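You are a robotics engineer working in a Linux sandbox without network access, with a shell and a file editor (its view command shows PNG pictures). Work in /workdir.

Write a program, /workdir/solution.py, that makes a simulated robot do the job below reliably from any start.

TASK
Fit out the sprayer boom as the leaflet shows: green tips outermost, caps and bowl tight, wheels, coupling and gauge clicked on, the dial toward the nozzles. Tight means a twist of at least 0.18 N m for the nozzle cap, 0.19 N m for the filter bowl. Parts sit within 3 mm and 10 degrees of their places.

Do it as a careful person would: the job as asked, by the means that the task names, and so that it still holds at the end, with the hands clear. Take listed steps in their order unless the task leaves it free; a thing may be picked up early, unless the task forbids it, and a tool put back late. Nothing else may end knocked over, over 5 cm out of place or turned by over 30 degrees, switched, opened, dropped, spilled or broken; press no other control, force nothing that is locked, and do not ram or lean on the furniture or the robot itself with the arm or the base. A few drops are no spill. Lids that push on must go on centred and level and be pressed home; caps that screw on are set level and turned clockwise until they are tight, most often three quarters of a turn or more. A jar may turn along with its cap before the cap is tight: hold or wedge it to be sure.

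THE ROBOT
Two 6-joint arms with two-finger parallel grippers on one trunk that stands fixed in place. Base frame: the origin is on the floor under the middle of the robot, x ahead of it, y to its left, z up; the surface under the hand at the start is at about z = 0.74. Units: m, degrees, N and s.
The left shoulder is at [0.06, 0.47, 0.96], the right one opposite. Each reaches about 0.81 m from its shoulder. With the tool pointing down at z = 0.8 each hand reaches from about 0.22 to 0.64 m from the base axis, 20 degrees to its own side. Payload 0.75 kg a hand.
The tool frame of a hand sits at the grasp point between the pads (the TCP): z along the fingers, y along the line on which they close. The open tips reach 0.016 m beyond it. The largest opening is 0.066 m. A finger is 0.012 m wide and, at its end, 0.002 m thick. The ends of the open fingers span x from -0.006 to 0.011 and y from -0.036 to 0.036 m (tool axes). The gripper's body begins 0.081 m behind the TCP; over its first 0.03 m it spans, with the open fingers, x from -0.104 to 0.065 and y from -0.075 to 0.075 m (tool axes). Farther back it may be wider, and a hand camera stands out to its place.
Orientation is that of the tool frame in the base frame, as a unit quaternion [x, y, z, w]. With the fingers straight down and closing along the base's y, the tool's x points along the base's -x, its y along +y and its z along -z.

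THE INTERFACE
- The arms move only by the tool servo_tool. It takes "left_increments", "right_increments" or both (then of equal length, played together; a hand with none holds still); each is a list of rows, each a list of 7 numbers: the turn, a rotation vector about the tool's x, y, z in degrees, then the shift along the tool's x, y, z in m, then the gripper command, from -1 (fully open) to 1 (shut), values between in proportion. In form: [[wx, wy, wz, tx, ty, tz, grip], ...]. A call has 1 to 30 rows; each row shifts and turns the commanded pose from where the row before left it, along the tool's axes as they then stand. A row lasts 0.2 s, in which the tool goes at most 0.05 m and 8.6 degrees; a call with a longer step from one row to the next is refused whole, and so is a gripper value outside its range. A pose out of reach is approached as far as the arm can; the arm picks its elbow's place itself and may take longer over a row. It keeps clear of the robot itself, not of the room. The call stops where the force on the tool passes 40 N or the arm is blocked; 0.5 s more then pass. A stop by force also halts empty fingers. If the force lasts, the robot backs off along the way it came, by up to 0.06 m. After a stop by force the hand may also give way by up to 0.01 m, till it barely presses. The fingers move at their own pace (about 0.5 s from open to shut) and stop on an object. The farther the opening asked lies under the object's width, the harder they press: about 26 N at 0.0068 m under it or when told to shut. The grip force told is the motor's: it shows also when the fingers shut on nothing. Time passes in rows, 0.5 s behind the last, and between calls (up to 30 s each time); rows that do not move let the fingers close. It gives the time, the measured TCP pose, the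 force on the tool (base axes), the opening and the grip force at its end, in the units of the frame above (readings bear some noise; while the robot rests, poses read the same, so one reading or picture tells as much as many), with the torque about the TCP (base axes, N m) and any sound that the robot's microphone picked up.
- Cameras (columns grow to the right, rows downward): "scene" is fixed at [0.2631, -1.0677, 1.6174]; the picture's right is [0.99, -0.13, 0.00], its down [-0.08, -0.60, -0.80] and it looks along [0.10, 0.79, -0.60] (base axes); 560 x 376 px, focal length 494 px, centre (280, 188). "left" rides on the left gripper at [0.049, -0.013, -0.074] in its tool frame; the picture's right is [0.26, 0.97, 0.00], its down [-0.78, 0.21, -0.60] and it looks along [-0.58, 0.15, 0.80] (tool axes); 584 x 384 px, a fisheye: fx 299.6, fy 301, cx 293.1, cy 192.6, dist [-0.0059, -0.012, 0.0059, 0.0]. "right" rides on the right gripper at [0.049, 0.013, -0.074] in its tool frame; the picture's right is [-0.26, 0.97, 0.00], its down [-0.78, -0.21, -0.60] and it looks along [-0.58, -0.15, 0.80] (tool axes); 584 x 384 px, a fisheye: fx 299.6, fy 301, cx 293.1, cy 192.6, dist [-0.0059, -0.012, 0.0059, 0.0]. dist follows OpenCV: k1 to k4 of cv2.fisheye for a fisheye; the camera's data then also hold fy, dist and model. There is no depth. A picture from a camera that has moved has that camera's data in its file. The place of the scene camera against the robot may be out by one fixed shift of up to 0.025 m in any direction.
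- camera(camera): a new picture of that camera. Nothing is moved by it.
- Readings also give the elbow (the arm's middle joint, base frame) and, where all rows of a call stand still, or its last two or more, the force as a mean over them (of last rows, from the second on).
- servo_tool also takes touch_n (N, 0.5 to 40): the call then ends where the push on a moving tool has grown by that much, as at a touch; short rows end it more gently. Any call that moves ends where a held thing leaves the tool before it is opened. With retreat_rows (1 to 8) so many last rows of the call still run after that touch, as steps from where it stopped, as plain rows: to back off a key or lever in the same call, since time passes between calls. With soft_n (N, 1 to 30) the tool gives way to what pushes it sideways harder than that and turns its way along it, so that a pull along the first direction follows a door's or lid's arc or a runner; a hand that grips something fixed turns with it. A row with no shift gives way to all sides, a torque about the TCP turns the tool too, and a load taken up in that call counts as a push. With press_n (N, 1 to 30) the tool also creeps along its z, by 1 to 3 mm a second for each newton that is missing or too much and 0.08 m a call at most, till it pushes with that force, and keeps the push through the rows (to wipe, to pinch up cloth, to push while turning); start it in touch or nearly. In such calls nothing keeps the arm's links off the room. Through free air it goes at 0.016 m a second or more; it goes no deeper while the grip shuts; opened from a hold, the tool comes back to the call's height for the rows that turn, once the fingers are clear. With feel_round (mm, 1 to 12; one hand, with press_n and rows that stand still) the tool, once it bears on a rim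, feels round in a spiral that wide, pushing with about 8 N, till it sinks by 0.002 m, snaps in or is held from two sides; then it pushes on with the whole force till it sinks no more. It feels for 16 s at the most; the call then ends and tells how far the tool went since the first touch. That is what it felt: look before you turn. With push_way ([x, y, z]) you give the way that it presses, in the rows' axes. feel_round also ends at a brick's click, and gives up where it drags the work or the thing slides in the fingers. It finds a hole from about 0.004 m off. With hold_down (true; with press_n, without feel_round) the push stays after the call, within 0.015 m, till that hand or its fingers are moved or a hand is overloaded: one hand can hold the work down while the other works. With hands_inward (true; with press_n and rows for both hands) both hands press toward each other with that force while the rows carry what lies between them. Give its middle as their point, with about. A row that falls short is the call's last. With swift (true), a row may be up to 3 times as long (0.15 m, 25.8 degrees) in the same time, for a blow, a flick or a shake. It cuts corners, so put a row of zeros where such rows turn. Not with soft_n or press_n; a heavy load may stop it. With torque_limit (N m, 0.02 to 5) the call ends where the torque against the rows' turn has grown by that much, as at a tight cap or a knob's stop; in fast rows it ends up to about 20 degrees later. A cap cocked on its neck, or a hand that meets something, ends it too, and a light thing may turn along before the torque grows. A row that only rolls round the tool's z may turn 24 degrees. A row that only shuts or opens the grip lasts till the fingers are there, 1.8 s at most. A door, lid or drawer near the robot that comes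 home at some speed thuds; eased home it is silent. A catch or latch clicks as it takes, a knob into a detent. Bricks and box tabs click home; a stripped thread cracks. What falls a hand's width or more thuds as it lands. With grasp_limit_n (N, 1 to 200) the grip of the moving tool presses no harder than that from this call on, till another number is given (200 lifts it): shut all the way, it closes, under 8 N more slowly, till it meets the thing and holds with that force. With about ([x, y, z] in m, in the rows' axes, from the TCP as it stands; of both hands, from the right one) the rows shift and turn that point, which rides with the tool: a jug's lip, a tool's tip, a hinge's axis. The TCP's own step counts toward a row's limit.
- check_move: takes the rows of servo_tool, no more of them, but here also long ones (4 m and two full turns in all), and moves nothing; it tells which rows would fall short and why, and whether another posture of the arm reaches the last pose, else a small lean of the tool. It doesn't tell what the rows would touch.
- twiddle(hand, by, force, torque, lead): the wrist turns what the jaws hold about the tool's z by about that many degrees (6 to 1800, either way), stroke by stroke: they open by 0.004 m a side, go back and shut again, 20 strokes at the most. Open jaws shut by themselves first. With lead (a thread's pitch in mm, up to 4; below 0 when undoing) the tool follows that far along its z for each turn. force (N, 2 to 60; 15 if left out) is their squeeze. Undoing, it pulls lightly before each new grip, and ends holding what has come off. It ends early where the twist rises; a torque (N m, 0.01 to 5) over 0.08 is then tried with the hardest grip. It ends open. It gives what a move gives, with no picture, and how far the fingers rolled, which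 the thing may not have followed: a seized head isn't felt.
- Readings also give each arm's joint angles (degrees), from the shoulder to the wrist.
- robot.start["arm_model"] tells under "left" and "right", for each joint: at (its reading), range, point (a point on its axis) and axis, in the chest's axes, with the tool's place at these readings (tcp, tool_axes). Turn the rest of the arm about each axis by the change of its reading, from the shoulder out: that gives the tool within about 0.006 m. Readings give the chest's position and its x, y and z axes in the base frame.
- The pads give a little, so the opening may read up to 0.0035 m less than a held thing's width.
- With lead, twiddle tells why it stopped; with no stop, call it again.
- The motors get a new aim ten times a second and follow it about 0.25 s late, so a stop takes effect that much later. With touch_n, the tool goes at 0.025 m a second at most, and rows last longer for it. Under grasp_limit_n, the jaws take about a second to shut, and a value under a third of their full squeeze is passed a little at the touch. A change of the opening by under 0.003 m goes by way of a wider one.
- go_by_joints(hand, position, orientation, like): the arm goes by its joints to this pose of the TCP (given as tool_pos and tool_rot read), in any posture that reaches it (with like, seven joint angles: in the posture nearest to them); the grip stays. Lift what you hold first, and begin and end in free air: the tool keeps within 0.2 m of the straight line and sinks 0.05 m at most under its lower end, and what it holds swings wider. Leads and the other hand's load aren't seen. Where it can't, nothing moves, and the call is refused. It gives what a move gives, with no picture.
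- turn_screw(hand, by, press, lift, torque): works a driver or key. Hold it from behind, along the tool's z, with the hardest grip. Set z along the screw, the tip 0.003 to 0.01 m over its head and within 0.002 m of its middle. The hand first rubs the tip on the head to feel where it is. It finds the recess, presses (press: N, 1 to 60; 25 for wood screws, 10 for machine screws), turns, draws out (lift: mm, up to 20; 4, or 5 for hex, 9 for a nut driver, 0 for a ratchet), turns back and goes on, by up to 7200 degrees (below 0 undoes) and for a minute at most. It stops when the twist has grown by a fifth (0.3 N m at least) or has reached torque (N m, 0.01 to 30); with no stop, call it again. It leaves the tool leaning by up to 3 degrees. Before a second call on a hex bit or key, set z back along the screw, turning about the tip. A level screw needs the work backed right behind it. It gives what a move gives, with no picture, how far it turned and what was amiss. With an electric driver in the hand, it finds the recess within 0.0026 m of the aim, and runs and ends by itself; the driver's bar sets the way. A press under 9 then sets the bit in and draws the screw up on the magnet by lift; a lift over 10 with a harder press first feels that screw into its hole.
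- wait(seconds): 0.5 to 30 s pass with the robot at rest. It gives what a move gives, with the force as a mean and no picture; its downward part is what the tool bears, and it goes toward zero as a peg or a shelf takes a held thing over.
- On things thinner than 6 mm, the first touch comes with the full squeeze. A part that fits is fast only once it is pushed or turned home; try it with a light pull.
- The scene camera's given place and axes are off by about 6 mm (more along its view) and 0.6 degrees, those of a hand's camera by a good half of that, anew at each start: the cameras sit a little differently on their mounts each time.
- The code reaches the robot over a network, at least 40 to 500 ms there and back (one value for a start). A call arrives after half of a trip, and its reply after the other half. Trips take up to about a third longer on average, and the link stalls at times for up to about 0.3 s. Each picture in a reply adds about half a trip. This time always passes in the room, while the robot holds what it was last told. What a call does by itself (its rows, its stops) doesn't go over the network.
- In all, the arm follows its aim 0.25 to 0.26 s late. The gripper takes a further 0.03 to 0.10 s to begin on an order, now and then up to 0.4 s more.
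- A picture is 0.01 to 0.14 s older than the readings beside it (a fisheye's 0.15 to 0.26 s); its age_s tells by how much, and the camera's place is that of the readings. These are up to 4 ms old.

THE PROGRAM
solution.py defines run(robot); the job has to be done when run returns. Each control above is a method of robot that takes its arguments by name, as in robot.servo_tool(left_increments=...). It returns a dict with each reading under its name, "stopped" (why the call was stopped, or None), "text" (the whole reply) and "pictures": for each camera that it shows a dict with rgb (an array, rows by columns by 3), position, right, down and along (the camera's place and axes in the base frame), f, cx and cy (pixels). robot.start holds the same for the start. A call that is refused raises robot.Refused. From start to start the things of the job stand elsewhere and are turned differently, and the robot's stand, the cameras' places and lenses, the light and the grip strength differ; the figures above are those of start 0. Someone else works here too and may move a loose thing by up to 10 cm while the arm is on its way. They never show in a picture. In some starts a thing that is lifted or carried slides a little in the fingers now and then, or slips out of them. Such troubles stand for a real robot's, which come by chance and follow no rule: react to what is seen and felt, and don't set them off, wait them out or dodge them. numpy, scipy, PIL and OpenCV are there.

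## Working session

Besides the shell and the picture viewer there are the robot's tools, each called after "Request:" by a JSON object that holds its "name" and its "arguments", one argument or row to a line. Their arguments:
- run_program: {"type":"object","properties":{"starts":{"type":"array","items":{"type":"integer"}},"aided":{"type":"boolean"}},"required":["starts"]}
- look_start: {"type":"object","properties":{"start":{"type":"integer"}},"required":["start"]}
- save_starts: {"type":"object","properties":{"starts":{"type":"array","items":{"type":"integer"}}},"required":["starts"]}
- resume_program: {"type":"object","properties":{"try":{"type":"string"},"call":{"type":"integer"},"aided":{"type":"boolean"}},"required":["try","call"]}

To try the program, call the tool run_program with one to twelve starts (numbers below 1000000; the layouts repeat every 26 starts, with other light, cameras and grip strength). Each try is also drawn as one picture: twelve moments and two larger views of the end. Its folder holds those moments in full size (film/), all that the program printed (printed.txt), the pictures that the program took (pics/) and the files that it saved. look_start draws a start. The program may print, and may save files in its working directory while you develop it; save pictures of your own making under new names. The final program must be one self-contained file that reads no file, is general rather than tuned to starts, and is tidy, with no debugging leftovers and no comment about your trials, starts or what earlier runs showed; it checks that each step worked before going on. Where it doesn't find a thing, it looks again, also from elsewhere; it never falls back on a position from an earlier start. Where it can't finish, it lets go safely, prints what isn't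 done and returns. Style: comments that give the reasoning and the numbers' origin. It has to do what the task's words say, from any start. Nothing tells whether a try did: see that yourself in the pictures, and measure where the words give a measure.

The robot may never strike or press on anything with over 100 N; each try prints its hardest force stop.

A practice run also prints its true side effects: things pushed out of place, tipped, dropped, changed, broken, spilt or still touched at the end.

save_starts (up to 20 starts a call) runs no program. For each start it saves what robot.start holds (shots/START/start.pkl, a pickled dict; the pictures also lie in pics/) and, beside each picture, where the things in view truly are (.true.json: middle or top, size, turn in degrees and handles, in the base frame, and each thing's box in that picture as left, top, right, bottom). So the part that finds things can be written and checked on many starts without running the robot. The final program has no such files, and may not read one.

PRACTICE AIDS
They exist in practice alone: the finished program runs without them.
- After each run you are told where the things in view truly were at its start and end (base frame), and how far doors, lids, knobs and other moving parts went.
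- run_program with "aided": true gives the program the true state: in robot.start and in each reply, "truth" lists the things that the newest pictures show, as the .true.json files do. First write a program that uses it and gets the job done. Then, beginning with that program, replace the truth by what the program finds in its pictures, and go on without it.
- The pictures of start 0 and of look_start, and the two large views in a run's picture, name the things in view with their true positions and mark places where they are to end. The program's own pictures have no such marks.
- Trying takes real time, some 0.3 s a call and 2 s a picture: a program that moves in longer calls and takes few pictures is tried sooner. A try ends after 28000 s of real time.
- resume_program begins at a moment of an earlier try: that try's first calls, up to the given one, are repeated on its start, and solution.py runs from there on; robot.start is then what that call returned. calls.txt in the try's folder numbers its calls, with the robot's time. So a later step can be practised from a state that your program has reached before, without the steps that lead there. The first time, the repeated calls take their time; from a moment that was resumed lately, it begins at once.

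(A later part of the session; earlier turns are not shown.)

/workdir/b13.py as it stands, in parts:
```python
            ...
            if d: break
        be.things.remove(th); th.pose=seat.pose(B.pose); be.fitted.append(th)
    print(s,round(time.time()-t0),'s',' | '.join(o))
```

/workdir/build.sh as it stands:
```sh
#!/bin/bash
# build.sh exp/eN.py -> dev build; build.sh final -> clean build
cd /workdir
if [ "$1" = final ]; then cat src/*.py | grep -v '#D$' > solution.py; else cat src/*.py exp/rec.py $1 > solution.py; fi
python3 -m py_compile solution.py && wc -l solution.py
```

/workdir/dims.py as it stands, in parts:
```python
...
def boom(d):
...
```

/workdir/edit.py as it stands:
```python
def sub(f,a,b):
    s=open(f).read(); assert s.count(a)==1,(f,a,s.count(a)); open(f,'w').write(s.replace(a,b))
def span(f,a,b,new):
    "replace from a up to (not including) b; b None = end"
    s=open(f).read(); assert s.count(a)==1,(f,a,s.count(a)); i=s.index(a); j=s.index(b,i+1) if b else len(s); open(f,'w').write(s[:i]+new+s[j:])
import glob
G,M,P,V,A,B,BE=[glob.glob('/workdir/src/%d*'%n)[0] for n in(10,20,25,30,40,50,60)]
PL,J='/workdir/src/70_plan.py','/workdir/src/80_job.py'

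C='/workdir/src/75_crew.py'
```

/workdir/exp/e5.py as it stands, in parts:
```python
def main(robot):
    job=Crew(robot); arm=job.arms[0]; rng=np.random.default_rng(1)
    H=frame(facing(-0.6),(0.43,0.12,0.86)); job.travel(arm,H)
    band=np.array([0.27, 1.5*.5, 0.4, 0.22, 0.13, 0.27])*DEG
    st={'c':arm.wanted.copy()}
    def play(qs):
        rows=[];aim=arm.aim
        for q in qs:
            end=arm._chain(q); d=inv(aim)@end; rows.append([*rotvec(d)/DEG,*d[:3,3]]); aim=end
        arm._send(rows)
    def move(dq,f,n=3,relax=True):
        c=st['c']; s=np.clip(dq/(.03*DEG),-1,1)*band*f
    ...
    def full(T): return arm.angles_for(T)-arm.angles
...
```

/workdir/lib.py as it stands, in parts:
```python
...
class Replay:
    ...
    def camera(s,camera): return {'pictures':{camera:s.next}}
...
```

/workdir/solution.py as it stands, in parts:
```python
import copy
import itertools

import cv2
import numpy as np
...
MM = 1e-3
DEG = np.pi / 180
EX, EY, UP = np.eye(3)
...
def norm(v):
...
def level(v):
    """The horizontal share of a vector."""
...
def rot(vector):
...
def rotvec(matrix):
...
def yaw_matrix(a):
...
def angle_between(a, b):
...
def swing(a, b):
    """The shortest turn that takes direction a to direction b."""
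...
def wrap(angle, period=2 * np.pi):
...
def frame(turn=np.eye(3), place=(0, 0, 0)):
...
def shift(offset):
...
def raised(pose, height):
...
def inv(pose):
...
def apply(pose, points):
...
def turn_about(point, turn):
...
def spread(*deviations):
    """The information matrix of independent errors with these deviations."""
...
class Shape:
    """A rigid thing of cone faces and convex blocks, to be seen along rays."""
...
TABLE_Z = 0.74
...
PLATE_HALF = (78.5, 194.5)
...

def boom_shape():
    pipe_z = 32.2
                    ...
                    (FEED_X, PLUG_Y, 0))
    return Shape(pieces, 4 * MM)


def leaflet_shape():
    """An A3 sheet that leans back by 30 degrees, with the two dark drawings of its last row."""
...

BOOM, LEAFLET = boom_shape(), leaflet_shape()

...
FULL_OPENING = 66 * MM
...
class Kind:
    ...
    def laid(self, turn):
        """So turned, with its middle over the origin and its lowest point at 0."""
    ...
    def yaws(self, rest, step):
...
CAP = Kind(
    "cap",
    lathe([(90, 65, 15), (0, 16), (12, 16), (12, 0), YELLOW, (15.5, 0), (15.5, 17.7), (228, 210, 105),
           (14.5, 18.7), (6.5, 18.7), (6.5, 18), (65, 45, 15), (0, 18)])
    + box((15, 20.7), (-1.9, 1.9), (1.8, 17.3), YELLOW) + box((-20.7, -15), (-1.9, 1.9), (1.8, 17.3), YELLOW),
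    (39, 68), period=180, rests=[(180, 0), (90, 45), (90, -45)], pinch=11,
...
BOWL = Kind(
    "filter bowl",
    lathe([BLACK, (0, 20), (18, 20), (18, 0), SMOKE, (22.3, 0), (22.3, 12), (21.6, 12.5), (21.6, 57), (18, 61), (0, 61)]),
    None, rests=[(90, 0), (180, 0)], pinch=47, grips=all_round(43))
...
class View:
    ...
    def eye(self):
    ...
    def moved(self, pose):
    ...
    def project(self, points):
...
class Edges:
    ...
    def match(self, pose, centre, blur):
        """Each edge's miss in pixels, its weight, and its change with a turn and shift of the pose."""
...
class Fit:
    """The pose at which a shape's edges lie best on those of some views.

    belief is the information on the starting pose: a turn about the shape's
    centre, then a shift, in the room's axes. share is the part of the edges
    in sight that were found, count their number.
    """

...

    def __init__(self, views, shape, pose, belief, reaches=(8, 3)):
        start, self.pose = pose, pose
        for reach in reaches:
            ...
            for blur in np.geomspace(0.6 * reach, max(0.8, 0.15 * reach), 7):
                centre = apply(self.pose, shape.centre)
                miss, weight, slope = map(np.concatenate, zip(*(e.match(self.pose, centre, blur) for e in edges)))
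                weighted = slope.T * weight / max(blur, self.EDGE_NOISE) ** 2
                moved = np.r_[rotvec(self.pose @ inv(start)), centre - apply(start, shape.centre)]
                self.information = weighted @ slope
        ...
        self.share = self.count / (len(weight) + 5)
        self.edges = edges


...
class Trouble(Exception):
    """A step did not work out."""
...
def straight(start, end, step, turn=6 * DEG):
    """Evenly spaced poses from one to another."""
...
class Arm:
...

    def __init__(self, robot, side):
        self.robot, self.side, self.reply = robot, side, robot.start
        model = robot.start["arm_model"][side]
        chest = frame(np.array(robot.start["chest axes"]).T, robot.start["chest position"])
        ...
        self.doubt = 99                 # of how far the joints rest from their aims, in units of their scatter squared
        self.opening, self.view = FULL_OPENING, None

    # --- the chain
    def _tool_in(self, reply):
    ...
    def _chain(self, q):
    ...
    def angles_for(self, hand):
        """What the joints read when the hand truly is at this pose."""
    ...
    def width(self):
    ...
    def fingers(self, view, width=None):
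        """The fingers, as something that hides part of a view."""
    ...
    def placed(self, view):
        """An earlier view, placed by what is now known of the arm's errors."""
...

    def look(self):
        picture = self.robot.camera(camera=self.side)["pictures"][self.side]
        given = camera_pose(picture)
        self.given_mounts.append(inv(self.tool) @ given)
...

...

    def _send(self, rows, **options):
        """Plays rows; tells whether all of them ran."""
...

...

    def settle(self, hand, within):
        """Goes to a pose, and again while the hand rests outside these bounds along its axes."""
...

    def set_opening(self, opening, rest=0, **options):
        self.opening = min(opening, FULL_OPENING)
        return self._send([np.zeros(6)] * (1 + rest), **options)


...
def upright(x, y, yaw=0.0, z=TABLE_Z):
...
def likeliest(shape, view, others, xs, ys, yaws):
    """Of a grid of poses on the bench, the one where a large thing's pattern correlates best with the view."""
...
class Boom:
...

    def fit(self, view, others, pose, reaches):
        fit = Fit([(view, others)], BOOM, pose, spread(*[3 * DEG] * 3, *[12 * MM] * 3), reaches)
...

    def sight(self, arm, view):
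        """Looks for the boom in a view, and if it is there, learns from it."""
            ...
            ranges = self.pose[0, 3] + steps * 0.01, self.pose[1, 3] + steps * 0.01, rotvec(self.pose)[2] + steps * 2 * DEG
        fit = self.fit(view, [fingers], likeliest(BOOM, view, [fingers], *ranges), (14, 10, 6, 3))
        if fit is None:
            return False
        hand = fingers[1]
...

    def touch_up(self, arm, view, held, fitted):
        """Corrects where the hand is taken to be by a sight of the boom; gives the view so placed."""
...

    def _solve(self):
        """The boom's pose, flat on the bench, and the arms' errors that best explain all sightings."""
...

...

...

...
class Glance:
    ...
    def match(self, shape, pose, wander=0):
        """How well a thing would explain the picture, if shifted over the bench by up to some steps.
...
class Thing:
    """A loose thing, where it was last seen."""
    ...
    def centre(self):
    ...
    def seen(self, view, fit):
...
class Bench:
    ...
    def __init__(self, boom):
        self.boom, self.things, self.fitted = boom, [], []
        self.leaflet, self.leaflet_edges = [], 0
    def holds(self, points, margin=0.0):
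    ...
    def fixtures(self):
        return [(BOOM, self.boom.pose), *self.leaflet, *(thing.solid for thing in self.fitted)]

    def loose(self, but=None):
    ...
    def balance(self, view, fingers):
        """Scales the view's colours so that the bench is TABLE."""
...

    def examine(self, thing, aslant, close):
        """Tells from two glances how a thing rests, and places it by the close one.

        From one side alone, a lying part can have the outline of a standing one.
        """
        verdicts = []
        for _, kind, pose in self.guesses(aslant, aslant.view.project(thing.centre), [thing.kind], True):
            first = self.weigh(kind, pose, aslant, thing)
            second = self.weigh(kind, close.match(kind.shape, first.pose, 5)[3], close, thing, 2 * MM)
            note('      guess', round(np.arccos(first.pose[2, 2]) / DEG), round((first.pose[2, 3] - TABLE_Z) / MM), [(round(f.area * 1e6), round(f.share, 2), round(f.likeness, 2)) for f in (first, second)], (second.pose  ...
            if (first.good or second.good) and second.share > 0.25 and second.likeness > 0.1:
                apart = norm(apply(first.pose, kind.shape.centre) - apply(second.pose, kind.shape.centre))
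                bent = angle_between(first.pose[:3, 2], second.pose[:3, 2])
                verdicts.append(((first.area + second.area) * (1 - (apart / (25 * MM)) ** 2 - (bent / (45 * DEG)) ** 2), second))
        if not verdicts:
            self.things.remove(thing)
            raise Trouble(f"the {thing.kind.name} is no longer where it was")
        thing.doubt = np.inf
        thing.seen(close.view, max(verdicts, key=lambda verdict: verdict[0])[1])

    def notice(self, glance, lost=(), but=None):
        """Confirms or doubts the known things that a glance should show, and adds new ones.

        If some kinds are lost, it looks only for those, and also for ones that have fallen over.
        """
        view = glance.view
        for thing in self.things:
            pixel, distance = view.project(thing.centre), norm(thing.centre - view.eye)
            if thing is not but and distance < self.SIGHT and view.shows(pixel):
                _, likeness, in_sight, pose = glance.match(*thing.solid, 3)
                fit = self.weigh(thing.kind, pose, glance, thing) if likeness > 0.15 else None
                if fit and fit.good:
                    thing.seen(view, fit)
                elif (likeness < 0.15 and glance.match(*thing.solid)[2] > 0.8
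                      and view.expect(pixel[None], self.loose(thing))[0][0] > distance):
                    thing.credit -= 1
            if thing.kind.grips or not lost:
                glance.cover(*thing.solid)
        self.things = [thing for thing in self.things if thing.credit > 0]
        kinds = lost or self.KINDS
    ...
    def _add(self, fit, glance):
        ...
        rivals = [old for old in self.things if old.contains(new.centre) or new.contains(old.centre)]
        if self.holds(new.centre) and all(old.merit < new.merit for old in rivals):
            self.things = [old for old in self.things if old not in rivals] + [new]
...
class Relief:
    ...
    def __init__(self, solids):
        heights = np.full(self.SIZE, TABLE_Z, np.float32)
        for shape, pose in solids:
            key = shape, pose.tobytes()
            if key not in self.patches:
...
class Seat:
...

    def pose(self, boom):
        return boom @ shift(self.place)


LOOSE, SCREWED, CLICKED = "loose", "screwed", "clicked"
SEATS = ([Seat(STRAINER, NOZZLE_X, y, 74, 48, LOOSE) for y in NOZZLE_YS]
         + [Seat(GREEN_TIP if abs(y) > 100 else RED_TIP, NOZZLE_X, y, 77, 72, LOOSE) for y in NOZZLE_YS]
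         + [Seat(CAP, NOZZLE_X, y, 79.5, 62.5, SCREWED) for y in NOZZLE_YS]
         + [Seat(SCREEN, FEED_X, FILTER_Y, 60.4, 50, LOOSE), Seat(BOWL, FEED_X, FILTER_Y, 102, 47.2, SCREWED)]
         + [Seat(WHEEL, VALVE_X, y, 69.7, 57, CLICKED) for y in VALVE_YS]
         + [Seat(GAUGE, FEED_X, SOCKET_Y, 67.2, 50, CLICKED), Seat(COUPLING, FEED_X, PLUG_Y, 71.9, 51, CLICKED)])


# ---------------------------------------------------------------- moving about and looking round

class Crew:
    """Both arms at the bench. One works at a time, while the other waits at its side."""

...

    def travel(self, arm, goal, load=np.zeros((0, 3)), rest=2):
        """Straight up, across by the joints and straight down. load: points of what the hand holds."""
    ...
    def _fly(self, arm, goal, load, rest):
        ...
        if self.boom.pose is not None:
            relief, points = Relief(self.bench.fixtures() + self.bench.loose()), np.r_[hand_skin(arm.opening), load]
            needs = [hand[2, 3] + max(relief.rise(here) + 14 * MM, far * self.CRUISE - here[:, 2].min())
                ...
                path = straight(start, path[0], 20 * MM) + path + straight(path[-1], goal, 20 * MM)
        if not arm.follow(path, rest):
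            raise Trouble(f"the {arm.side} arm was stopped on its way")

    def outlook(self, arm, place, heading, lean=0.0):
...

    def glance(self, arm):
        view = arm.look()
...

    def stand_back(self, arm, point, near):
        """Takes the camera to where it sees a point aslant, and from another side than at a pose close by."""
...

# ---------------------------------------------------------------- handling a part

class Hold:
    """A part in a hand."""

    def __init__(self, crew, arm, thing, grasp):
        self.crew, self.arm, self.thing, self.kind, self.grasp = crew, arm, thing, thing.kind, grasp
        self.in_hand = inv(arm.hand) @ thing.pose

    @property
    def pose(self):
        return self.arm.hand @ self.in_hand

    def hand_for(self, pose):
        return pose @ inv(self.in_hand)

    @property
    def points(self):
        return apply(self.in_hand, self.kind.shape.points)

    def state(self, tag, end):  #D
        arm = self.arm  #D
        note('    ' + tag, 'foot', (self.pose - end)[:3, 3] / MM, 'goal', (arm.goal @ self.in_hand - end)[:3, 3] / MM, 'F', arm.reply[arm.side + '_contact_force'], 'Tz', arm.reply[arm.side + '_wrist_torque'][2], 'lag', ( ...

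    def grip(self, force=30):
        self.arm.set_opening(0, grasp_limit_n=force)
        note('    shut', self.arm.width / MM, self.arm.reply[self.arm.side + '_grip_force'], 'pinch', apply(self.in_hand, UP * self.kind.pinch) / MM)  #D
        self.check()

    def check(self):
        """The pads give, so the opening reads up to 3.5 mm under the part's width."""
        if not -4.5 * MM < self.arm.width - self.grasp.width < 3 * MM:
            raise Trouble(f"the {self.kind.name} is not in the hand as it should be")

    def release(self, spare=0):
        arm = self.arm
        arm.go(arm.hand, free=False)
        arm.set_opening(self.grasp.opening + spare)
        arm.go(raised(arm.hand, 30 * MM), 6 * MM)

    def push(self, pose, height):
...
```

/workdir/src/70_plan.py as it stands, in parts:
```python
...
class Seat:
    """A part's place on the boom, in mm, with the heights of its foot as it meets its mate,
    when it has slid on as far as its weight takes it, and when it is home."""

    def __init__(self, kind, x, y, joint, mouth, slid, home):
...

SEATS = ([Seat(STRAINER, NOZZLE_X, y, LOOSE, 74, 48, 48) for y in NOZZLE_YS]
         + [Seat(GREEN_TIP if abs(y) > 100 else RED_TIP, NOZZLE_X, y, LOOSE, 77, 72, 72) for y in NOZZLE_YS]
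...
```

```bash
cd /workdir && export OMP_NUM_THREADS=1 && python3 - <<'E'
from edit import *
# ---- vision: a pivot for the belief
sub(V,'''    belief is the information on the starting pose: a turn about the shape's
    centre, then a shift, in the room's axes. share is the part of the edges
    in sight that were found, count their number.''','''    belief is the information on the starting pose: a turn about the pivot (a
    point of the shape, else its centre), then a shift, in the room's axes. share
    is the part of the edges in sight that were found, count their number.''')
sub(V,"belief, reaches=(8, 3)):\n        start, self.pose = pose, pose","belief, reaches, pivot=None):\n        start, self.pose, pivot = pose, pose, shape.centre if pivot is None else pivot")
sub(V,"centre = apply(self.pose, shape.centre)","centre = apply(self.pose, pivot)")
sub(V,"centre - apply(start, shape.centre)]","centre - apply(start, pivot)]")
sub(V,"        self.edges = edges\n","        self.edges = edges  #D\n")
# ---- models
sub(M,"def boom_shape():","def boom_shape(spacing):")
sub(M,"    return Shape(pieces, 4 * MM)","    return Shape(pieces, spacing)")
sub(M,"BOOM, LEAFLET = boom_shape(), leaflet_shape()","BOOM, BOOM_CLOSE_UP, LEAFLET = boom_shape(4 * MM), boom_shape(2.2 * MM), leaflet_shape()")
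# ---- boom
span(B,"    def fit(self, view, others, pose, reaches):","    def sight(","")
sub(B,'''        fit = self.fit(view, [fingers], likeliest(BOOM, view, [fingers], *ranges), (14, 10, 6, 3))
        if fit is None:
''','''        fit = Fit([(view, [fingers])], BOOM, likeliest(BOOM, view, [fingers], *ranges),
                  spread(*[3 * DEG] * 3, *[12 * MM] * 3), (14, 10, 6, 3))
        if fit.share < self.LOCKED or fit.count < 100:
''')
span(B,"    def touch_up(","    def _solve(",'''    def touch_up(self, arm, view, others):
        """Corrects where the hand is taken to be, if the view shows enough of the boom; gives the view so placed."""
        fit = Fit([(view, [arm.fingers(view), *others])], BOOM_CLOSE_UP, self.pose, spread(*[0.5 * DEG] * 3, *[2.5 * MM] * 3),
                  (12, 6, 3), apply(inv(self.pose), arm.hand[:3, 3]))
        note('    boom', round(fit.share, 2), round(fit.count), (self.pose @ inv(fit.pose) @ arm.hand - arm.hand)[:3, 3] / MM, rotvec(self.pose @ inv(fit.pose)) / DEG)  #D
        if fit.share > 0.8 * self.LOCKED and fit.count > 60:
            arm.touch_up = self.pose @ inv(fit.pose) @ arm.touch_up
        return view.moved(arm.hand @ arm.mount)

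    def near(self, point):
        return (abs(apply(inv(self.pose), point)[:2]) < np.add(PLATE_HALF, 90) * MM).all()

''')
# ---- arm
sub(A,'''    def __init__(self, robot, side):
        self.robot, self.side, self.reply = robot, side, robot.start
''','''    STIFFNESS = np.array([100, 265, 227, 40, 75, 22])   # N m a radian, from the torques read against the joints' lag

    def __init__(self, robot, side):
        self.robot, self.side, self.reply = robot, side, robot.start
''')
sub(A,"        self.opening, self.view = FULL_OPENING, None\n","""        self.push = 0.0                 # N with which it is told to press down
        self.latched = False            # whether the last sound heard was a snap, rather than the pop of one let go
        self.opening, self.view = FULL_OPENING, None
""")
sub(A,'''        picture = self.robot.camera(camera=self.side)["pictures"][self.side]
''','''        reply = self.robot.camera(camera=self.side)
        self._listen(reply["text"])
        picture = reply["pictures"][self.side]
''')
sub(A,"    def look(self):",'''    def _listen(self, text):
        for sound in re.findall(r"snap|click|pop", " ".join(re.findall(r"heard:.*", text))):
            self.latched = sound != "pop"

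    def look(self):''')
sub(G,"import itertools\n","import itertools\nimport re\n")
span(A,"    def _send(","    def settle(",'''    def _send(self, aims, **options):
        """Plays rows that lead the commanded pose through these; tells whether all of them ran."""
        rows, start = [], self.aim
        for end in aims:
            turn, way = rotvec(inv(start) @ end), end[:3, 3] - start[:3, 3]
            count = int(max(norm(turn) / (8.4 * DEG), norm(way) / 0.049)) + 1   # a row's limits
            rows += [np.r_[turn / count / DEG, (start[:3, :3] @ rot(turn * i / count)).T @ way / count,
                           1 - 2 * self.opening / FULL_OPENING].tolist() for i in range(count)]
            start = end
        for first in range(0, len(rows), 30):
            self.reply = self.robot.servo_tool(**{self.side + "_increments": rows[first:first + 30]}, **options)
            self.tool = self._tool_in(self.reply)
            self._listen(self.reply["text"])
            if self.reply["stopped"] or "out of reach" in self.reply["text"]:
                self._rest_here()
                return False
        self.aim = start
        return True

    def _rest_here(self):
        self.aim, self.wanted, self.trend, self.push, self.doubt = self.tool, self.angles, np.zeros(6), 0.0, 99

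    def _aim_for(self, q):
        """Friction makes each joint trail its aim, so it is aimed ahead by that much.

        The angles are from moves there and back; the shoulder's grows with the reach. Without
        this the joints would start one after the other, and a lift would begin with a 7 mm swerve.
        A push is shared out by the joints' levers; simply aiming lower would also push sideways.
        """
        place = self.hand_for(q, self.error)[:3, 3]
        levers = np.array([self.hand_for(q + step, self.error)[2, 3] - place[2] for step in 1e-5 * np.eye(6)]) / 1e-5
        friction = np.array([0.3, 1.4 * norm(level(place - self.shoulder)), 0.32, 0.11, 0.12, 0.2]) * DEG
        return self._chain(q + self.trend * friction - self.push * levers / self.STIFFNESS)

    def follow(self, hands, rest=0, free=True, push=0.0, **options):
        """Takes the hand through these poses, one a row, then rests for some rows.

        Where a move in free air ends shows how the arm sags there, and later moves allow for that.
        Every move also scatters by about 0.7 mm, so the misses of short ones are averaged.
        """
        aims, start = [], self.wanted
        for hand in hands + hands[-1:] * max(rest, int(abs(push - self.push) / 2) + 1 - len(hands)):
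            q = self.angles_for(hand)
            q[1], q[2] = min(q[1], self.lean_limit - 1.2 * DEG), max(q[2], 12 * DEG)
            self.trend = np.clip(self.trend + (q - self.wanted) / (0.03 * DEG), -1, 1)
            self.wanted, self.push = q, self.push + np.clip(push - self.push, -2, 2)
            aims.append(self._aim_for(q))
        done = self._send(aims, **options)
        if free:
            if not done or norm((self.hand - self.goal)[:3, 3]) > 30 * MM:
                self._rest_here()
                raise Trouble(f"the {self.side} arm was stopped on its way")
            self.doubt += 0.25 + (abs(self.wanted - start).max() / (10 * DEG)) ** 2
            self.doubt /= self.doubt + 1
            self.wanted = self.wanted + self.doubt * (self.angles - self.wanted)
            self.aim = self._aim_for(self.wanted)
        return done

    def go(self, hand, step=10 * MM, **options):
        return self.follow(straight(self.goal, hand, step), **options)

    def relax(self):
        """Eases the aim back to where the joints are, so that the hand neither presses on nor pulls."""
        self._send(straight(self.aim, self.tool, 4 * MM))
        aim = self.aim
        self._rest_here()
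        self.aim = aim

''')
sub(A,'''    def set_opening(self, opening, rest=0, **options):
        self.opening = min(opening, FULL_OPENING)
        return self._send([np.zeros(6)] * (1 + rest), **options)''','''    def set_opening(self, opening, **options):
        self.opening = min(opening, FULL_OPENING)
        self._send([self.aim], **options)''')
# ---- relief: the robot's stand
sub(PL,"        heights = np.full(self.SIZE, TABLE_Z, np.float32)\n","        heights = np.full(self.SIZE, TABLE_Z, np.float32)\n        heights[:self._cells(np.array([0.18, 0]))[0]] = 0.85      # the stand that bears the arms\n")
# ---- bench
span(BE,"    def examine(","    def notice(",'''    def examine(self, thing, aslant, close):
        """Tells from two glances how a thing rests, and places it by the close one; forgets it if it is gone.

        From one side alone, a lying part can have the outline of a standing one.
        """
        verdicts = []
        for _, kind, pose in self.guesses(aslant, aslant.view.project(thing.centre), [thing.kind], True):
            first = self.weigh(kind, pose, aslant, thing)
            second = self.weigh(kind, close.match(kind.shape, first.pose, 5)[3], close, thing, 2 * MM)
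            note('      guess', round(np.arccos(first.pose[2, 2]) / DEG), round((first.pose[2, 3] - TABLE_Z) / MM), [(round(f.area * 1e6), round(f.share, 2), round(f.likeness, 2)) for f in (first, second)], (second.pose - first.pose)[:3, 3] / MM, round(norm(rotvec(second.pose @ inv(first.pose))) / DEG))  #D
            if second.good or first.good and second.share > (0.25 if second.likeness > 0.1 else 0.33):
                apart = norm(apply(first.pose, kind.shape.centre) - apply(second.pose, kind.shape.centre))
                bent = angle_between(first.pose[:3, 2], second.pose[:3, 2])
                likely = 1 + 0.08 * (pose[2, 2] > 0.99) - (apart / (25 * MM)) ** 2 - (bent / (45 * DEG)) ** 2
                verdicts.append(((first.area + second.area) * (first.share + second.share) ** 0.3 * likely, second))
        if verdicts:
            fit = max(verdicts, key=lambda verdict: verdict[0])[1]
            spin = rotvec(inv(thing.pose) @ fit.pose)[2]    # of the turns that look alike, keep the nearest
            fit.pose, thing.doubt = fit.pose @ frame(yaw_matrix(wrap(spin, thing.kind.period or 1e-6) - spin)), np.inf
            thing.seen(close.view, fit)
        else:
            self.things.remove(thing)

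    def seated(self, seat, glances, play):
        """The pose at which some glances show a part on its seat, or None. play: how far it may be off the axis."""
        shape, home = seat.kind.shape, seat.pose(self.boom.pose)
        poses = [raised(home, height) @ frame(yaw_matrix(yaw))
                 for height in np.arange(0, seat.depth + 3 * MM, 3 * MM) for yaw in seat.kind.yaws(home, 15 * DEG)]
        best = 0, None
        for pose in sorted(poses, key=lambda pose: -sum(glance.match(shape, pose)[0] for glance in glances))[:4]:
            fit = Fit([(glance.view, glance.scene + self.loose()) for glance in glances], shape, pose,
                      spread(*[play / (25 * MM)] * 2, 9 * DEG, play, play, 4 * MM), (10, 5, 3))
            area, likeness = np.mean([glance.match(shape, fit.pose)[:2] for glance in glances], 0)
            note('      seated', round(fit.share, 2), round(likeness, 2), round(area * 1e6), (inv(home) @ fit.pose)[:3, 3] / MM, rotvec(inv(home) @ fit.pose) / DEG)  #D
            if fit.share > 0.27 and fit.share + likeness > 0.6 and area * fit.share > best[0]:
                best = area * fit.share, fit.pose
        return best[1]

''')
sub(BE,"self.boom, self.things, self.fitted = boom, [], []","self.boom, self.things, self.fitted = boom, [], {}     # fitted: the part on each seat")
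sub(BE,"*(thing.solid for thing in self.fitted)]","*(thing.solid for thing in self.fitted.values())]")
sub(BE,"        if self.holds(new.centre) and all(old.merit < new.merit for old in rivals):","        if self.holds(new.centre) and all(old.merit < new.merit and not (old.sure and old.kind is new.kind) for old in rivals):")
# ---- crew
sub(C,"np.r_[hand_skin(arm.opening), load]","np.r_[hand_skin(arm.opening), hand_skin(arm.width), load]")
sub(C,'''        if not arm.follow(path, rest):
            raise Trouble(f"the {arm.side} arm was stopped on its way")
''','''        arm.follow(path, rest)
''')
sub(C,"relief, points = Relief(self.bench.fixtures() + self.bench.loose()), ","relief, points = self.relief(), ")
sub(C,"    def travel(self,",'''    def relief(self, but=None):
        return Relief(self.bench.fixtures() + self.bench.loose(but))

    def travel(self,''')
span(C,"    def glance(self, arm):","    def stand_back(",'''    def view(self, arm, others=()):
        """A new view, its colours set by the bench and, near the boom, its place by the boom."""
        view = arm.look()
        self.bench.balance(view, arm.fingers(view))
        if self.boom.near(arm.hand[:3, 3]):
            view = self.boom.touch_up(arm, view, [*others, *self.bench.fixtures()[1:], *self.bench.loose()])
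        return view

    def glance(self, arm, others=()):
        view = self.view(arm, others)
        return self.bench.glance(view, arm.fingers(view))

    def over(self, hand):
        """The pose straight over a hand's, at which its fingers are free to open and shut."""
        points = apply(hand, np.concatenate([hand_skin(share * FULL_OPENING) for share in (0, 0.5, 1)]))
        return raised(hand, self.relief().rise(points) + 15 * MM)

''')
sub(PL,'''    def pose(self, boom):
        return boom @ shift(self.place)
''','''    def pose(self, boom):
        return boom @ shift(self.place)

    def has(self, boom, pose, height):
        """Whether a part at this pose is on the seat's axis, rightly turned, and no more than a height from home.

        The task allows 3 mm and 10 degrees; a little is kept back for the error of the pictures.
        """
        off = inv(self.pose(boom)) @ pose
        turn = angle_between(off[:3, 2], UP) if self.any_spin else norm(rotvec(off))
        return norm(off[:2, 3]) < self.SLACK and off[2, 3] < height + self.SLACK and turn < 8 * DEG

    @property
    def under(self):
        """The seat of the part that this one covers, if any."""
        return [seat for seat in SEATS[:SEATS.index(self)] if (seat.place[:2] == self.place[:2]).all()][-1:]
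''')
sub(PL,'''    when it has slid on as far as its weight takes it, and when it is home."""
''','''    when the hand has slid it on as far as it goes without force, and when it is home."""

    SLACK = 2.5 * MM
''')
sub(PL,"LOOSE, 74, 48, 48)","LOOSE, 74, 52, 48)")
open(J,'w').write('''

# ---------------------------------------------------------------- handling a part

class Hold:
    """A part in a hand."""

    FORCE = 30      # N; naming a force also makes the jaws shut gently

    def __init__(self, crew, arm, thing, grasp):
        self.crew, self.arm, self.thing, self.kind, self.grasp = crew, arm, thing, thing.kind, grasp
        self.in_hand, self.carried = inv(arm.hand) @ thing.pose, False

    @property
    def pose(self):
        return self.arm.hand @ self.in_hand

    @property
    def points(self):
        return apply(self.in_hand, self.kind.shape.points)

    def hand_for(self, pose):
        return pose @ inv(self.in_hand)

    def height_over(self, pose):
        return (self.pose - pose)[2, 3]

    def cost_at(self, pose, relief):
        return pose_cost(self.arm, relief, self.hand_for(pose), hand_skin(self.grasp.opening))

    def state(self, tag, end):  #D
        arm = self.arm  #D
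        note('    ' + tag, 'foot', (self.pose - end)[:3, 3] / MM, 'goal', (arm.goal @ self.in_hand - end)[2, 3] / MM, 'F', arm.reply[arm.side + '_contact_force'], 'w', arm.width / MM)  #D
  #D
    def grip(self):
        self.arm.set_opening(0, grasp_limit_n=self.FORCE)
        note('    shut', self.arm.width / MM, self.arm.reply[self.arm.side + '_grip_force'], 'pinch', apply(self.in_hand, UP * self.kind.pinch) / MM)  #D
        self.check()

    def check(self):
        """The pads give, so the opening reads up to 3.5 mm under the part's width."""
        if not -4.5 * MM < self.arm.width - self.grasp.width < 3 * MM:
            raise Trouble(f"the {self.kind.name} is not in the hand as it should be")

    def lift(self, height):
        self.carried = True
        self.arm.go(raised(self.arm.hand, height), 6 * MM, rest=1)
        self.look()

    def loosen(self):
        self.arm.relax()
        self.arm.set_opening(max(self.grasp.opening, self.arm.width + 4 * MM))
        self.carried = False

    def release(self):
        self.loosen()
        hand = self.arm.hand
        self.arm.go(raised(hand, max(30 * MM, (self.crew.over(hand) - hand)[2, 3])), 7 * MM)

    def push(self, pose, height):
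        """Sends the part to a height over a pose, and tells by how much it stays above that."""
        self.arm.go(self.hand_for(raised(pose, height)), 2 * MM, free=False)
        self.state('push', pose)  #D
        self.check()
        return self.height_over(pose) - height

    def bear(self, pose, force, spiral=0.0):
        """Presses the part down where it rests, and maybe slides it round in a spiral that widens to a radius."""
        hand = self.hand_for(raised(pose, self.height_over(pose)))
        shares = np.linspace(0.25, 1, 24 * (spiral > 0))
        self.arm.follow([shift(yaw_matrix(8 * np.pi * share)[:, 0] * share * spiral) @ hand for share in shares] + [hand],
                        free=False, push=force)
        self.state('stir' if spiral else 'bear %d' % force, pose)  #D
        self.check()

    def look(self):
        """Measures how the part sits between the fingers."""
        self.check()
        arm, shape = self.arm, self.kind.shape
        view = self.crew.view(arm, [(shape, self.pose)])
        hand, views = arm.hand, [(view, [arm.fingers(view), *self.crew.bench.fixtures()])]
        # The pads centre the part and square it up; it can only slide between them, pivot in the pinch and roll.
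        pinch, axis = apply(self.in_hand, UP * self.kind.pinch), self.in_hand[:3, 2]
        pose = hand @ shift(-EY * pinch[1]) @ turn_about(pinch, swing(axis, axis * [1, 0, 1])) @ self.in_hand
        axes = np.kron(np.eye(2), hand[:3, :3].T)
        axes[:3, :3] = np.cross(hand[:3, 1], pose[:3, 2]), hand[:3, 1], pose[:3, 2]
        belief = axes.T @ spread(2 * DEG, 4 * DEG, 6 * DEG, 1.5 * MM, 0.5 * MM, 1.5 * MM) @ axes

        def fitted(start):
            return Fit(views, shape, start, belief, (12, 6, 3), UP * self.kind.pinch)

        fit = fitted(pose)
        slid = max((fitted(raised(turn_about(apply(hand, pinch), rot(hand[:3, 1] * turn * DEG)) @ pose, -drop * MM))
                    for turn, drop in ((0, 5), (0, 10), (18, 2), (-18, 2), (40, 2), (-40, 2))), key=lambda fit: fit.share)
        note('      slid?', round(fit.share, 2), round(slid.share, 2))  #D
        if slid.share > 1.15 * fit.share:
            fit = fitted(slid.pose)
        new = inv(hand) @ fit.pose  #D
        note('    held', round(fit.share, 2), 'w', arm.width / MM, 'pinch', apply(new, UP * self.kind.pinch) / MM, 'dfoot', (new - self.in_hand)[:3, 3] / MM, 'drot', rotvec(new @ inv(self.in_hand)) / DEG, true(apply(fit.pose, shape.centre)))  #D
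        keep(view, Thing(self.kind, fit.pose))  #D
        if fit.share < 0.22:
            raise Trouble(f"the picture does not show how the {self.kind.name} is held")
        self.in_hand = inv(hand) @ fit.pose


class Job(Crew):
    """Works through the leaflet."""

    TRIES = 7

    def __init__(self, robot):
        super().__init__(robot)
        self.hold, self.last_seen = None, None
        self.done, self.fast, self.disturbed = set(), set(), set()
        self.tries, self.turned = dict.fromkeys(SEATS, 0), dict.fromkeys(SEATS, 0.0)

    # --- getting a part

    def choose(self, seat):
        """The handiest part for a seat. If one has been moved or dropped, it is looked for first."""
        kind = seat.kind
        needed = sum(other.kind is kind and other not in self.bench.fitted for other in SEATS)
        distances = 0 * self.spots[:, 0] if self.last_seen is None else norm(level(self.spots - self.last_seen))
        self.search(0.04 + np.exp(-(distances / 0.13) ** 2), lambda: len(self.stock(kind)) >= needed, [kind])
        things = self.stock(kind) or [thing for thing in self.bench.things if thing.kind is kind]
        if not things:
            self.tries[seat] += 2
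            raise Trouble(f"no {kind.name} is to be seen")
        return min(things, key=lambda thing: Planner(self.arms, self.bench, thing, seat).direct.cost)

    def inspect(self, arm, thing, hand):
        """Looks at a part and its neighbours from the side, then from just over where the hand is to grip it."""
        over, self.last_seen = self.over(hand), thing.centre
        self.stand_back(arm, thing.centre, over)
        aslant = self.glance(arm)
        self.travel(arm, over)
        close = self.glance(arm)
        before = thing.pose  #D
        self.bench.examine(thing, aslant, close)
        note('    moved', (thing.pose - before)[:3, 3] / MM, rotvec(thing.pose @ inv(before)) / DEG, true(thing.centre))  #D
        keep(aslant.view, thing); keep(close.view, thing)  #D
        for glance in aslant, close:
            self.bench.notice(glance, but=thing)
        if thing not in self.bench.things:
            raise Trouble(f"the {thing.kind.name} is no longer where it was")

    def approach(self, thing, seat):
        """Plans a part's next move and takes the hand over it; plans anew if the close look differs."""
        for _ in range(4):
            move, direct = Planner(self.arms, self.bench, thing, seat).best()
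            before, points = thing.pose @ move.grasp.pose, hand_skin(move.grasp.opening)
            planned = pose_cost(move.arm, self.relief(thing), before, points)
            note('  pick', thing.kind.name, thing.centre, move.arm.side, 'direct' if direct else 'relay', round(move.cost, 1), 'pitch', move.grasp.pitch / DEG)  #D
            self.inspect(move.arm, thing, before)
            hand = thing.pose @ move.grasp.pose
            if (norm((hand - before)[:3, 3]) < 10 * MM and norm(rotvec(hand @ inv(before))) < 15 * DEG
                    and pose_cost(move.arm, self.relief(thing), raised(hand, max(0, (before - hand)[2, 3])), points) < planned + 6):
                return move, direct
        raise Trouble(f"the pictures disagree on how the {thing.kind.name} rests")

    def take(self, arm, thing, grasp):
        """From over a part: down to just above it, where the aim is corrected, then on down, and grips."""
        hand, arm.opening = thing.pose @ grasp.pose, grasp.opening
        top = apply(thing.pose, thing.kind.shape.points)[:, 2].max()
        arm.settle(raised(hand, top - hand[2, 3] + 8 * MM), 2 * MM)
        arm.settle(hand, np.array([2, 1.2, 1.5]) * MM)
        self.hold = Hold(self, arm, thing, grasp)
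        self.hold.grip()

    def fetch(self, seat):
        """Gets a part into a hand that can take it to the seat; gives the pose in which it is to end there."""
        thing = self.choose(seat)
        for _ in range(Planner.STAGES + 2):
            move, direct = self.approach(thing, seat)
            self.take(move.arm, thing, move.grasp)
            self.bench.things.remove(thing)
            self.hold.lift(25 * MM)
            if direct:
                return move.end
            self.set_down(move.end)
        raise Trouble(f"the {thing.kind.name} does not stay as it is set down")

    def carry(self, pose, height):
        """Takes the held part to a height over a pose, and sees whether it has slid on the way."""
        hold = self.hold
        for _ in range(3):
            hand = hold.hand_for(raised(pose, height))
            if hold.cost_at(raised(pose, 3 * MM), self.relief()) == np.inf:
                break
            self.travel(hold.arm, hand, hold.points)
            hold.look()
            if norm(rotvec(hold.hand_for(pose) @ inv(hand))) < 6 * DEG:
                return
        raise Trouble(f"the {hold.kind.name} has slid too far in the fingers")

    def set_down(self, pose):
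        self.carry(pose, 15 * MM)
        self.lower(pose)

    def lower(self, pose):
        """Down until the bench holds the part back, and lets go."""
        hold = self.hold
        hold.arm.settle(raised(hold.hand_for(pose), 5 * MM), 2 * MM)
        for depth in (3 * MM, 6 * MM):
            if hold.push(pose, -depth) > 1.5 * MM:
                break
        hold.thing.pose = pose
        self.bench.things.append(hold.thing)
        self.let_go()

    def put_away(self):
        """Lays the held part on a free spot: as it rested before if the hand can do that, else as it hangs."""
        hold, relief = self.hold, self.relief()
        spots = free_spots(self.bench, relief, lambda place: norm(place - hold.pose[:3, 3])
                           + 3 * abs(norm(place - hold.arm.shoulder) - 0.5), 4)
        for turn in hold.thing.pose[:3, :3], hold.pose[:3, :3]:
            poses = [upright(*spot[:2], yaw) @ hold.kind.laid(turn) for spot in spots for yaw in np.arange(0, 360, 20) * DEG]
            costs = [hold.cost_at(raised(pose, 3 * MM), relief) for pose in poses]
            if min(costs) < np.inf:
                pose, hold.grasp.width = poses[np.argmin(costs)], hold.arm.width
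                self.travel(hold.arm, hold.hand_for(raised(pose, 20 * MM)), hold.points)
                return self.lower(pose)
        raise Trouble(f"there is no place to lay the {hold.kind.name}")

    def let_go(self):
        self.last_seen = self.hold.pose[:3, 3]
        self.hold.release()
        self.hold = None

    # --- fitting it

    def slide_on(self, seat, end):
        """Lowers the part in short steps, feeling round where it catches; tells whether it went on."""
        hold, stirs = self.hold, 2
        while hold.height_over(end) > seat.proud + Seat.SLACK:
            held_back = hold.push(end, max(hold.height_over(end) - 8 * MM, seat.proud - 2 * MM))
            if held_back > 4 * MM and hold.height_over(end) > seat.proud + Seat.SLACK:
                if stirs == 0:
                    return False
                before = hold.height_over(end)
                hold.bear(end, 5, 3 * MM)
                stirs = stirs - 1 if hold.height_over(end) < before - 1 * MM else 0
        return True

    def insert(self, seat, end):
        """Sets the part over its seat by a picture that shows both, and lowers it; if it catches, looks again."""
        hold = self.hold
        for _ in range(4):
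            self.disturbed.add(seat)
            self.carry(end, seat.depth + (25 if seat.kind is CAP else 10) * MM)     # a cap has the tip to clear
            for height in (6 * MM, 3 * MM):
                hold.arm.go(hold.hand_for(raised(end, seat.depth + height)), 2.5 * MM)
                hold.state('over', end)  #D
            if self.slide_on(seat, end):
                hold.carried = False
                return
            hold.arm.go(raised(hold.arm.hand, seat.depth + 8 * MM - hold.height_over(end)), 3 * MM)
        raise Trouble(f"the {seat.name} does not go on")

    def retake(self, seat):
        """Grips a part that is on its seat but not home; one that sits askew is lifted and set on anew."""
        thing = self.bench.fitted.pop(seat)
        self.disturbed.add(seat)
        move = Planner(self.arms, self.bench, thing, seat).direct
        if move.cost == np.inf:
            raise Trouble(f"no hand gets at the {seat.name}")
        self.bench.fitted[seat], move.arm.opening = thing, FULL_OPENING
        self.travel(move.arm, self.over(thing.pose @ move.grasp.pose))
        self.view(move.arm)
        del self.bench.fitted[seat]
        self.take(move.arm, thing, move.grasp)
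        if seat.has(self.boom.pose, thing.pose, seat.proud) or self.turned[seat] > 60 * DEG:
            return frame(swing(thing.pose[:3, 2], UP) @ thing.pose[:3, :3], seat.pose(self.boom.pose)[:3, 3])
        self.hold.lift(seat.depth + 8 * MM)
        self.insert(seat, move.end)
        return move.end

    def click(self, end):
        """Presses harder and harder until the catch is heard. The gauge takes about 9 N, the coupling 20 N."""
        for force in range(6, 33, 3):
            if self.hold.arm.latched:
                break
            self.hold.bear(end, force, 1.2 * MM * (force == 27))
        self.hold.loosen()
        return self.hold.arm.latched

    def sweep(self, hand, axis, step, opening):
        """The hand's poses as it turns about an upright axis, as far as the arm and the room allow."""
        relief, points, hands = self.relief(), hand_skin(opening), [hand]
        limit = min(20, 2 + pose_cost(self.hold.arm, relief, hand, points))
        while abs(step) * len(hands) <= 181 * DEG:
            further = turn_about(axis, yaw_matrix(step)) @ hands[-1]
            if pose_cost(self.hold.arm, relief, further, points, 5 * MM) > limit:
                break
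            hands.append(further)
        return hands

    def twist(self, seat, pose, torque):
        """One clockwise stroke, lightly pressed so that the thread takes; tells whether the torque ended it."""
        arm, before = self.hold.arm, self.hold.arm.hand
        hands = self.sweep(self.hold.hand_for(pose), pose[:3, 3], -(2 if seat.kind is CAP else 4) * DEG, self.WIDE)
        arm.follow(hands, free=False, push=4, torque_limit=torque)
        self.turned[seat] += 90 * DEG - wrap(rotvec(arm.hand @ inv(before))[2] + 90 * DEG)
        note('    twist', torque, len(hands), 'sum', round(self.turned[seat] / DEG), 'T', arm.reply[arm.side + '_wrist_torque'], 'F', arm.reply[arm.side + '_contact_force'], 'w', arm.width / MM, 'foot', (self.hold.pose - seat.pose(self.boom.pose))[:3, 3] / MM)  #D
        return "torque" in (arm.reply["stopped"] or "")

    WIDE, TORQUES = 52 * MM, (0.3, 0.3)

    def regrip(self, seat):
        """Opens, turns back as far as it can and grips again; a cap, clear of its wings. Gives the pose gripped."""
        hold, arm = self.hold, self.hold.arm
        arm.relax()
        arm.set_opening(self.WIDE)
        home = raised(seat.pose(self.boom.pose), seat.proud / 2)
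        pose = frame(swing(hold.pose[:3, 2], UP) @ hold.pose[:3, :3], home[:3, 3])
        hands = self.sweep(pose @ hold.grasp.pose, home[:3, 3], 6 * DEG, self.WIDE)
        if seat.kind is CAP:
            cap = self.bench.seated(seat, [self.glance(arm, [(CAP.shape, pose)])], 0.7 * MM)
            wings = (pose if cap is None else cap)[:3, 0]
            note('    wings', cap is not None, round(np.arctan2(wings[1], wings[0]) / DEG), true(home[:3, 3]))  #D
            while len(hands) > 1 and abs(hands[-1][:3, 1] @ wings) > np.sin(36 * DEG):
                hands.pop()
        elif arm.reply['stopped'] or self.turned[seat] > 800 * DEG: arm.look(); note('    bowl', true(apply(home, BOWL.shape.centre)))  #D
        arm.follow([raised(hand, 2 * MM) for hand in hands])
        arm.settle(hands[-1], 2 * MM)
        hold.in_hand = inv(hold.grasp.pose)
        arm.set_opening(0)
        return hands[-1] @ hold.in_hand

    def screw(self, seat, end):
        """Turns stroke by stroke, until two in a row are ended by the torque."""
        pose, stops = raised(end, self.hold.height_over(end)), 0
        for _ in range(40):
            stops = stops + 1 if self.twist(seat, pose, self.TORQUES[stops]) else 0
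            if stops == len(self.TORQUES) or self.turned[seat] > (700 if seat.kind is CAP else 2000) * DEG:
                break
            pose = self.regrip(seat)
        return stops > 0

    def attempt(self, seat):
        self.fast.discard(seat)
        for arm in self.arms:
            arm.latched = False
        if seat in self.bench.fitted:
            end = self.retake(seat)
        else:
            end, self.turned[seat] = self.fetch(seat), 0.0
            self.insert(seat, end)
        if seat.joint == LOOSE or (self.screw(seat, end) if seat.joint == SCREWED else self.click(end)):
            self.fast.add(seat)
        self.let_go()

    def review(self, seat):
        """Looks how a seat's part sits: from one side, and unless it is plainly home, from a second."""
        arm, shape, home, glances = self.away[0], seat.kind.shape, seat.pose(self.boom.pose), []
        for play in (0.5 * MM, 3 * MM):
            self.bench.fitted[seat] = Thing(seat.kind, raised(home, seat.proud))     # to be kept clear of
            self.stand_back(arm, apply(home, UP * max(seat.kind.height - 10 * MM, shape.centre[2])), arm.hand)
            del self.bench.fitted[seat]
            glances.append(self.glance(arm, [(shape, home)]))
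            pose = self.bench.seated(seat, glances, play)
            at_home = pose is not None and seat.has(self.boom.pose, pose, 0)
            if at_home:
                break
        note('  REVIEW', seat.name, len(glances), 'none' if pose is None else ((inv(home) @ pose)[:3, 3] / MM, round(angle_between(pose[:3, 2], UP) / DEG)), 'home', at_home, 'fast', seat in self.fast, true(apply(home, shape.centre)))  #D
        if pose is not None: keep(glances[-1].view, Thing(seat.kind, pose))  #D
        self.disturbed.discard(seat)
        self.done.discard(seat)
        if pose is None:
            self.disturbed.update(seat.under)
            return
        if at_home:
            pose = frame(swing(pose[:3, 2], UP) @ pose[:3, :3], home[:3, 3])
            if seat in self.fast and (seat.joint != CLICKED or arm.latched):
                self.done.add(seat)
        self.bench.fitted[seat] = Thing(seat.kind, pose)

    def tidy_up(self):
        """Frees the hand after a step that went wrong, and looks at the seats that have been worked on."""
        for tries_left in (3, 2, 1, 0):
            try:
                if self.hold and self.hold.carried and self.hold.arm.width > 4 * MM and tries_left:
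                    self.put_away()
                if self.hold:
                    self.let_go()
                while self.disturbed:
                    self.review(max(self.disturbed, key=SEATS.index))
                return
            except Trouble as trouble:
                note('TROUBLE in tidy_up', trouble)  #D

    def fit_out(self):
        while True:
            ready = [seat for seat in SEATS if seat not in self.done and self.tries[seat] < self.TRIES
                     and all(other in self.bench.fitted for other in seat.under)]
            if not ready:
                return
            self.tries[ready[0]] += 1
            note('SEAT', ready[0].name, self.tries[ready[0]], 't', self.away[0].reply['time_s'])  #D
            try:
                self.attempt(ready[0])
            except Trouble as trouble:
                note('TROUBLE', trouble)  #D
            self.tidy_up()
''')
open('exp/e5.py','w').write('''def main(robot):
    job=Job(robot); job.survey(); note('surveyed',time.process_time(),job.boom.pose[:2,3],[(t.kind.name,(apply(inv(job.boom.pose),t.centre)[:2]/MM).round()) for t in job.bench.things if not t.kind.grips])
    Job.TRIES=4; plain=Job.screw
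    def screw(self,seat,end):
        if seat not in (SEATS[8],SEATS[11],SEATS[13]): return plain(self,seat,end)
        self.TORQUES=(0.12,0.12); ok=plain(self,seat,end); del self.TORQUES
        for t in (0.2,0.3,0.45)+((0.7,1.0) if seat is not SEATS[8] else ()): self.twist(seat,self.regrip(seat),t)
        self.regrip(seat); return True
    Job.screw=screw
    job.fit_out(); job.park(job.away[0]); print('not done:',[s.name for s in SEATS if s not in job.done],'tries',list(job.tries.values()))
''')
E
./build.sh exp/e5.py; sed -i 's/th.pose=seat.pose(B.pose); be.fitted.append(th)/th.pose=seat.pose(B.pose); be.fitted[seat]=th/' b13.py; python3 -m pyflakes solution.py 2>&1 | head
```

```text
1986 solution.py
python3.13: No module named pyflakes
```

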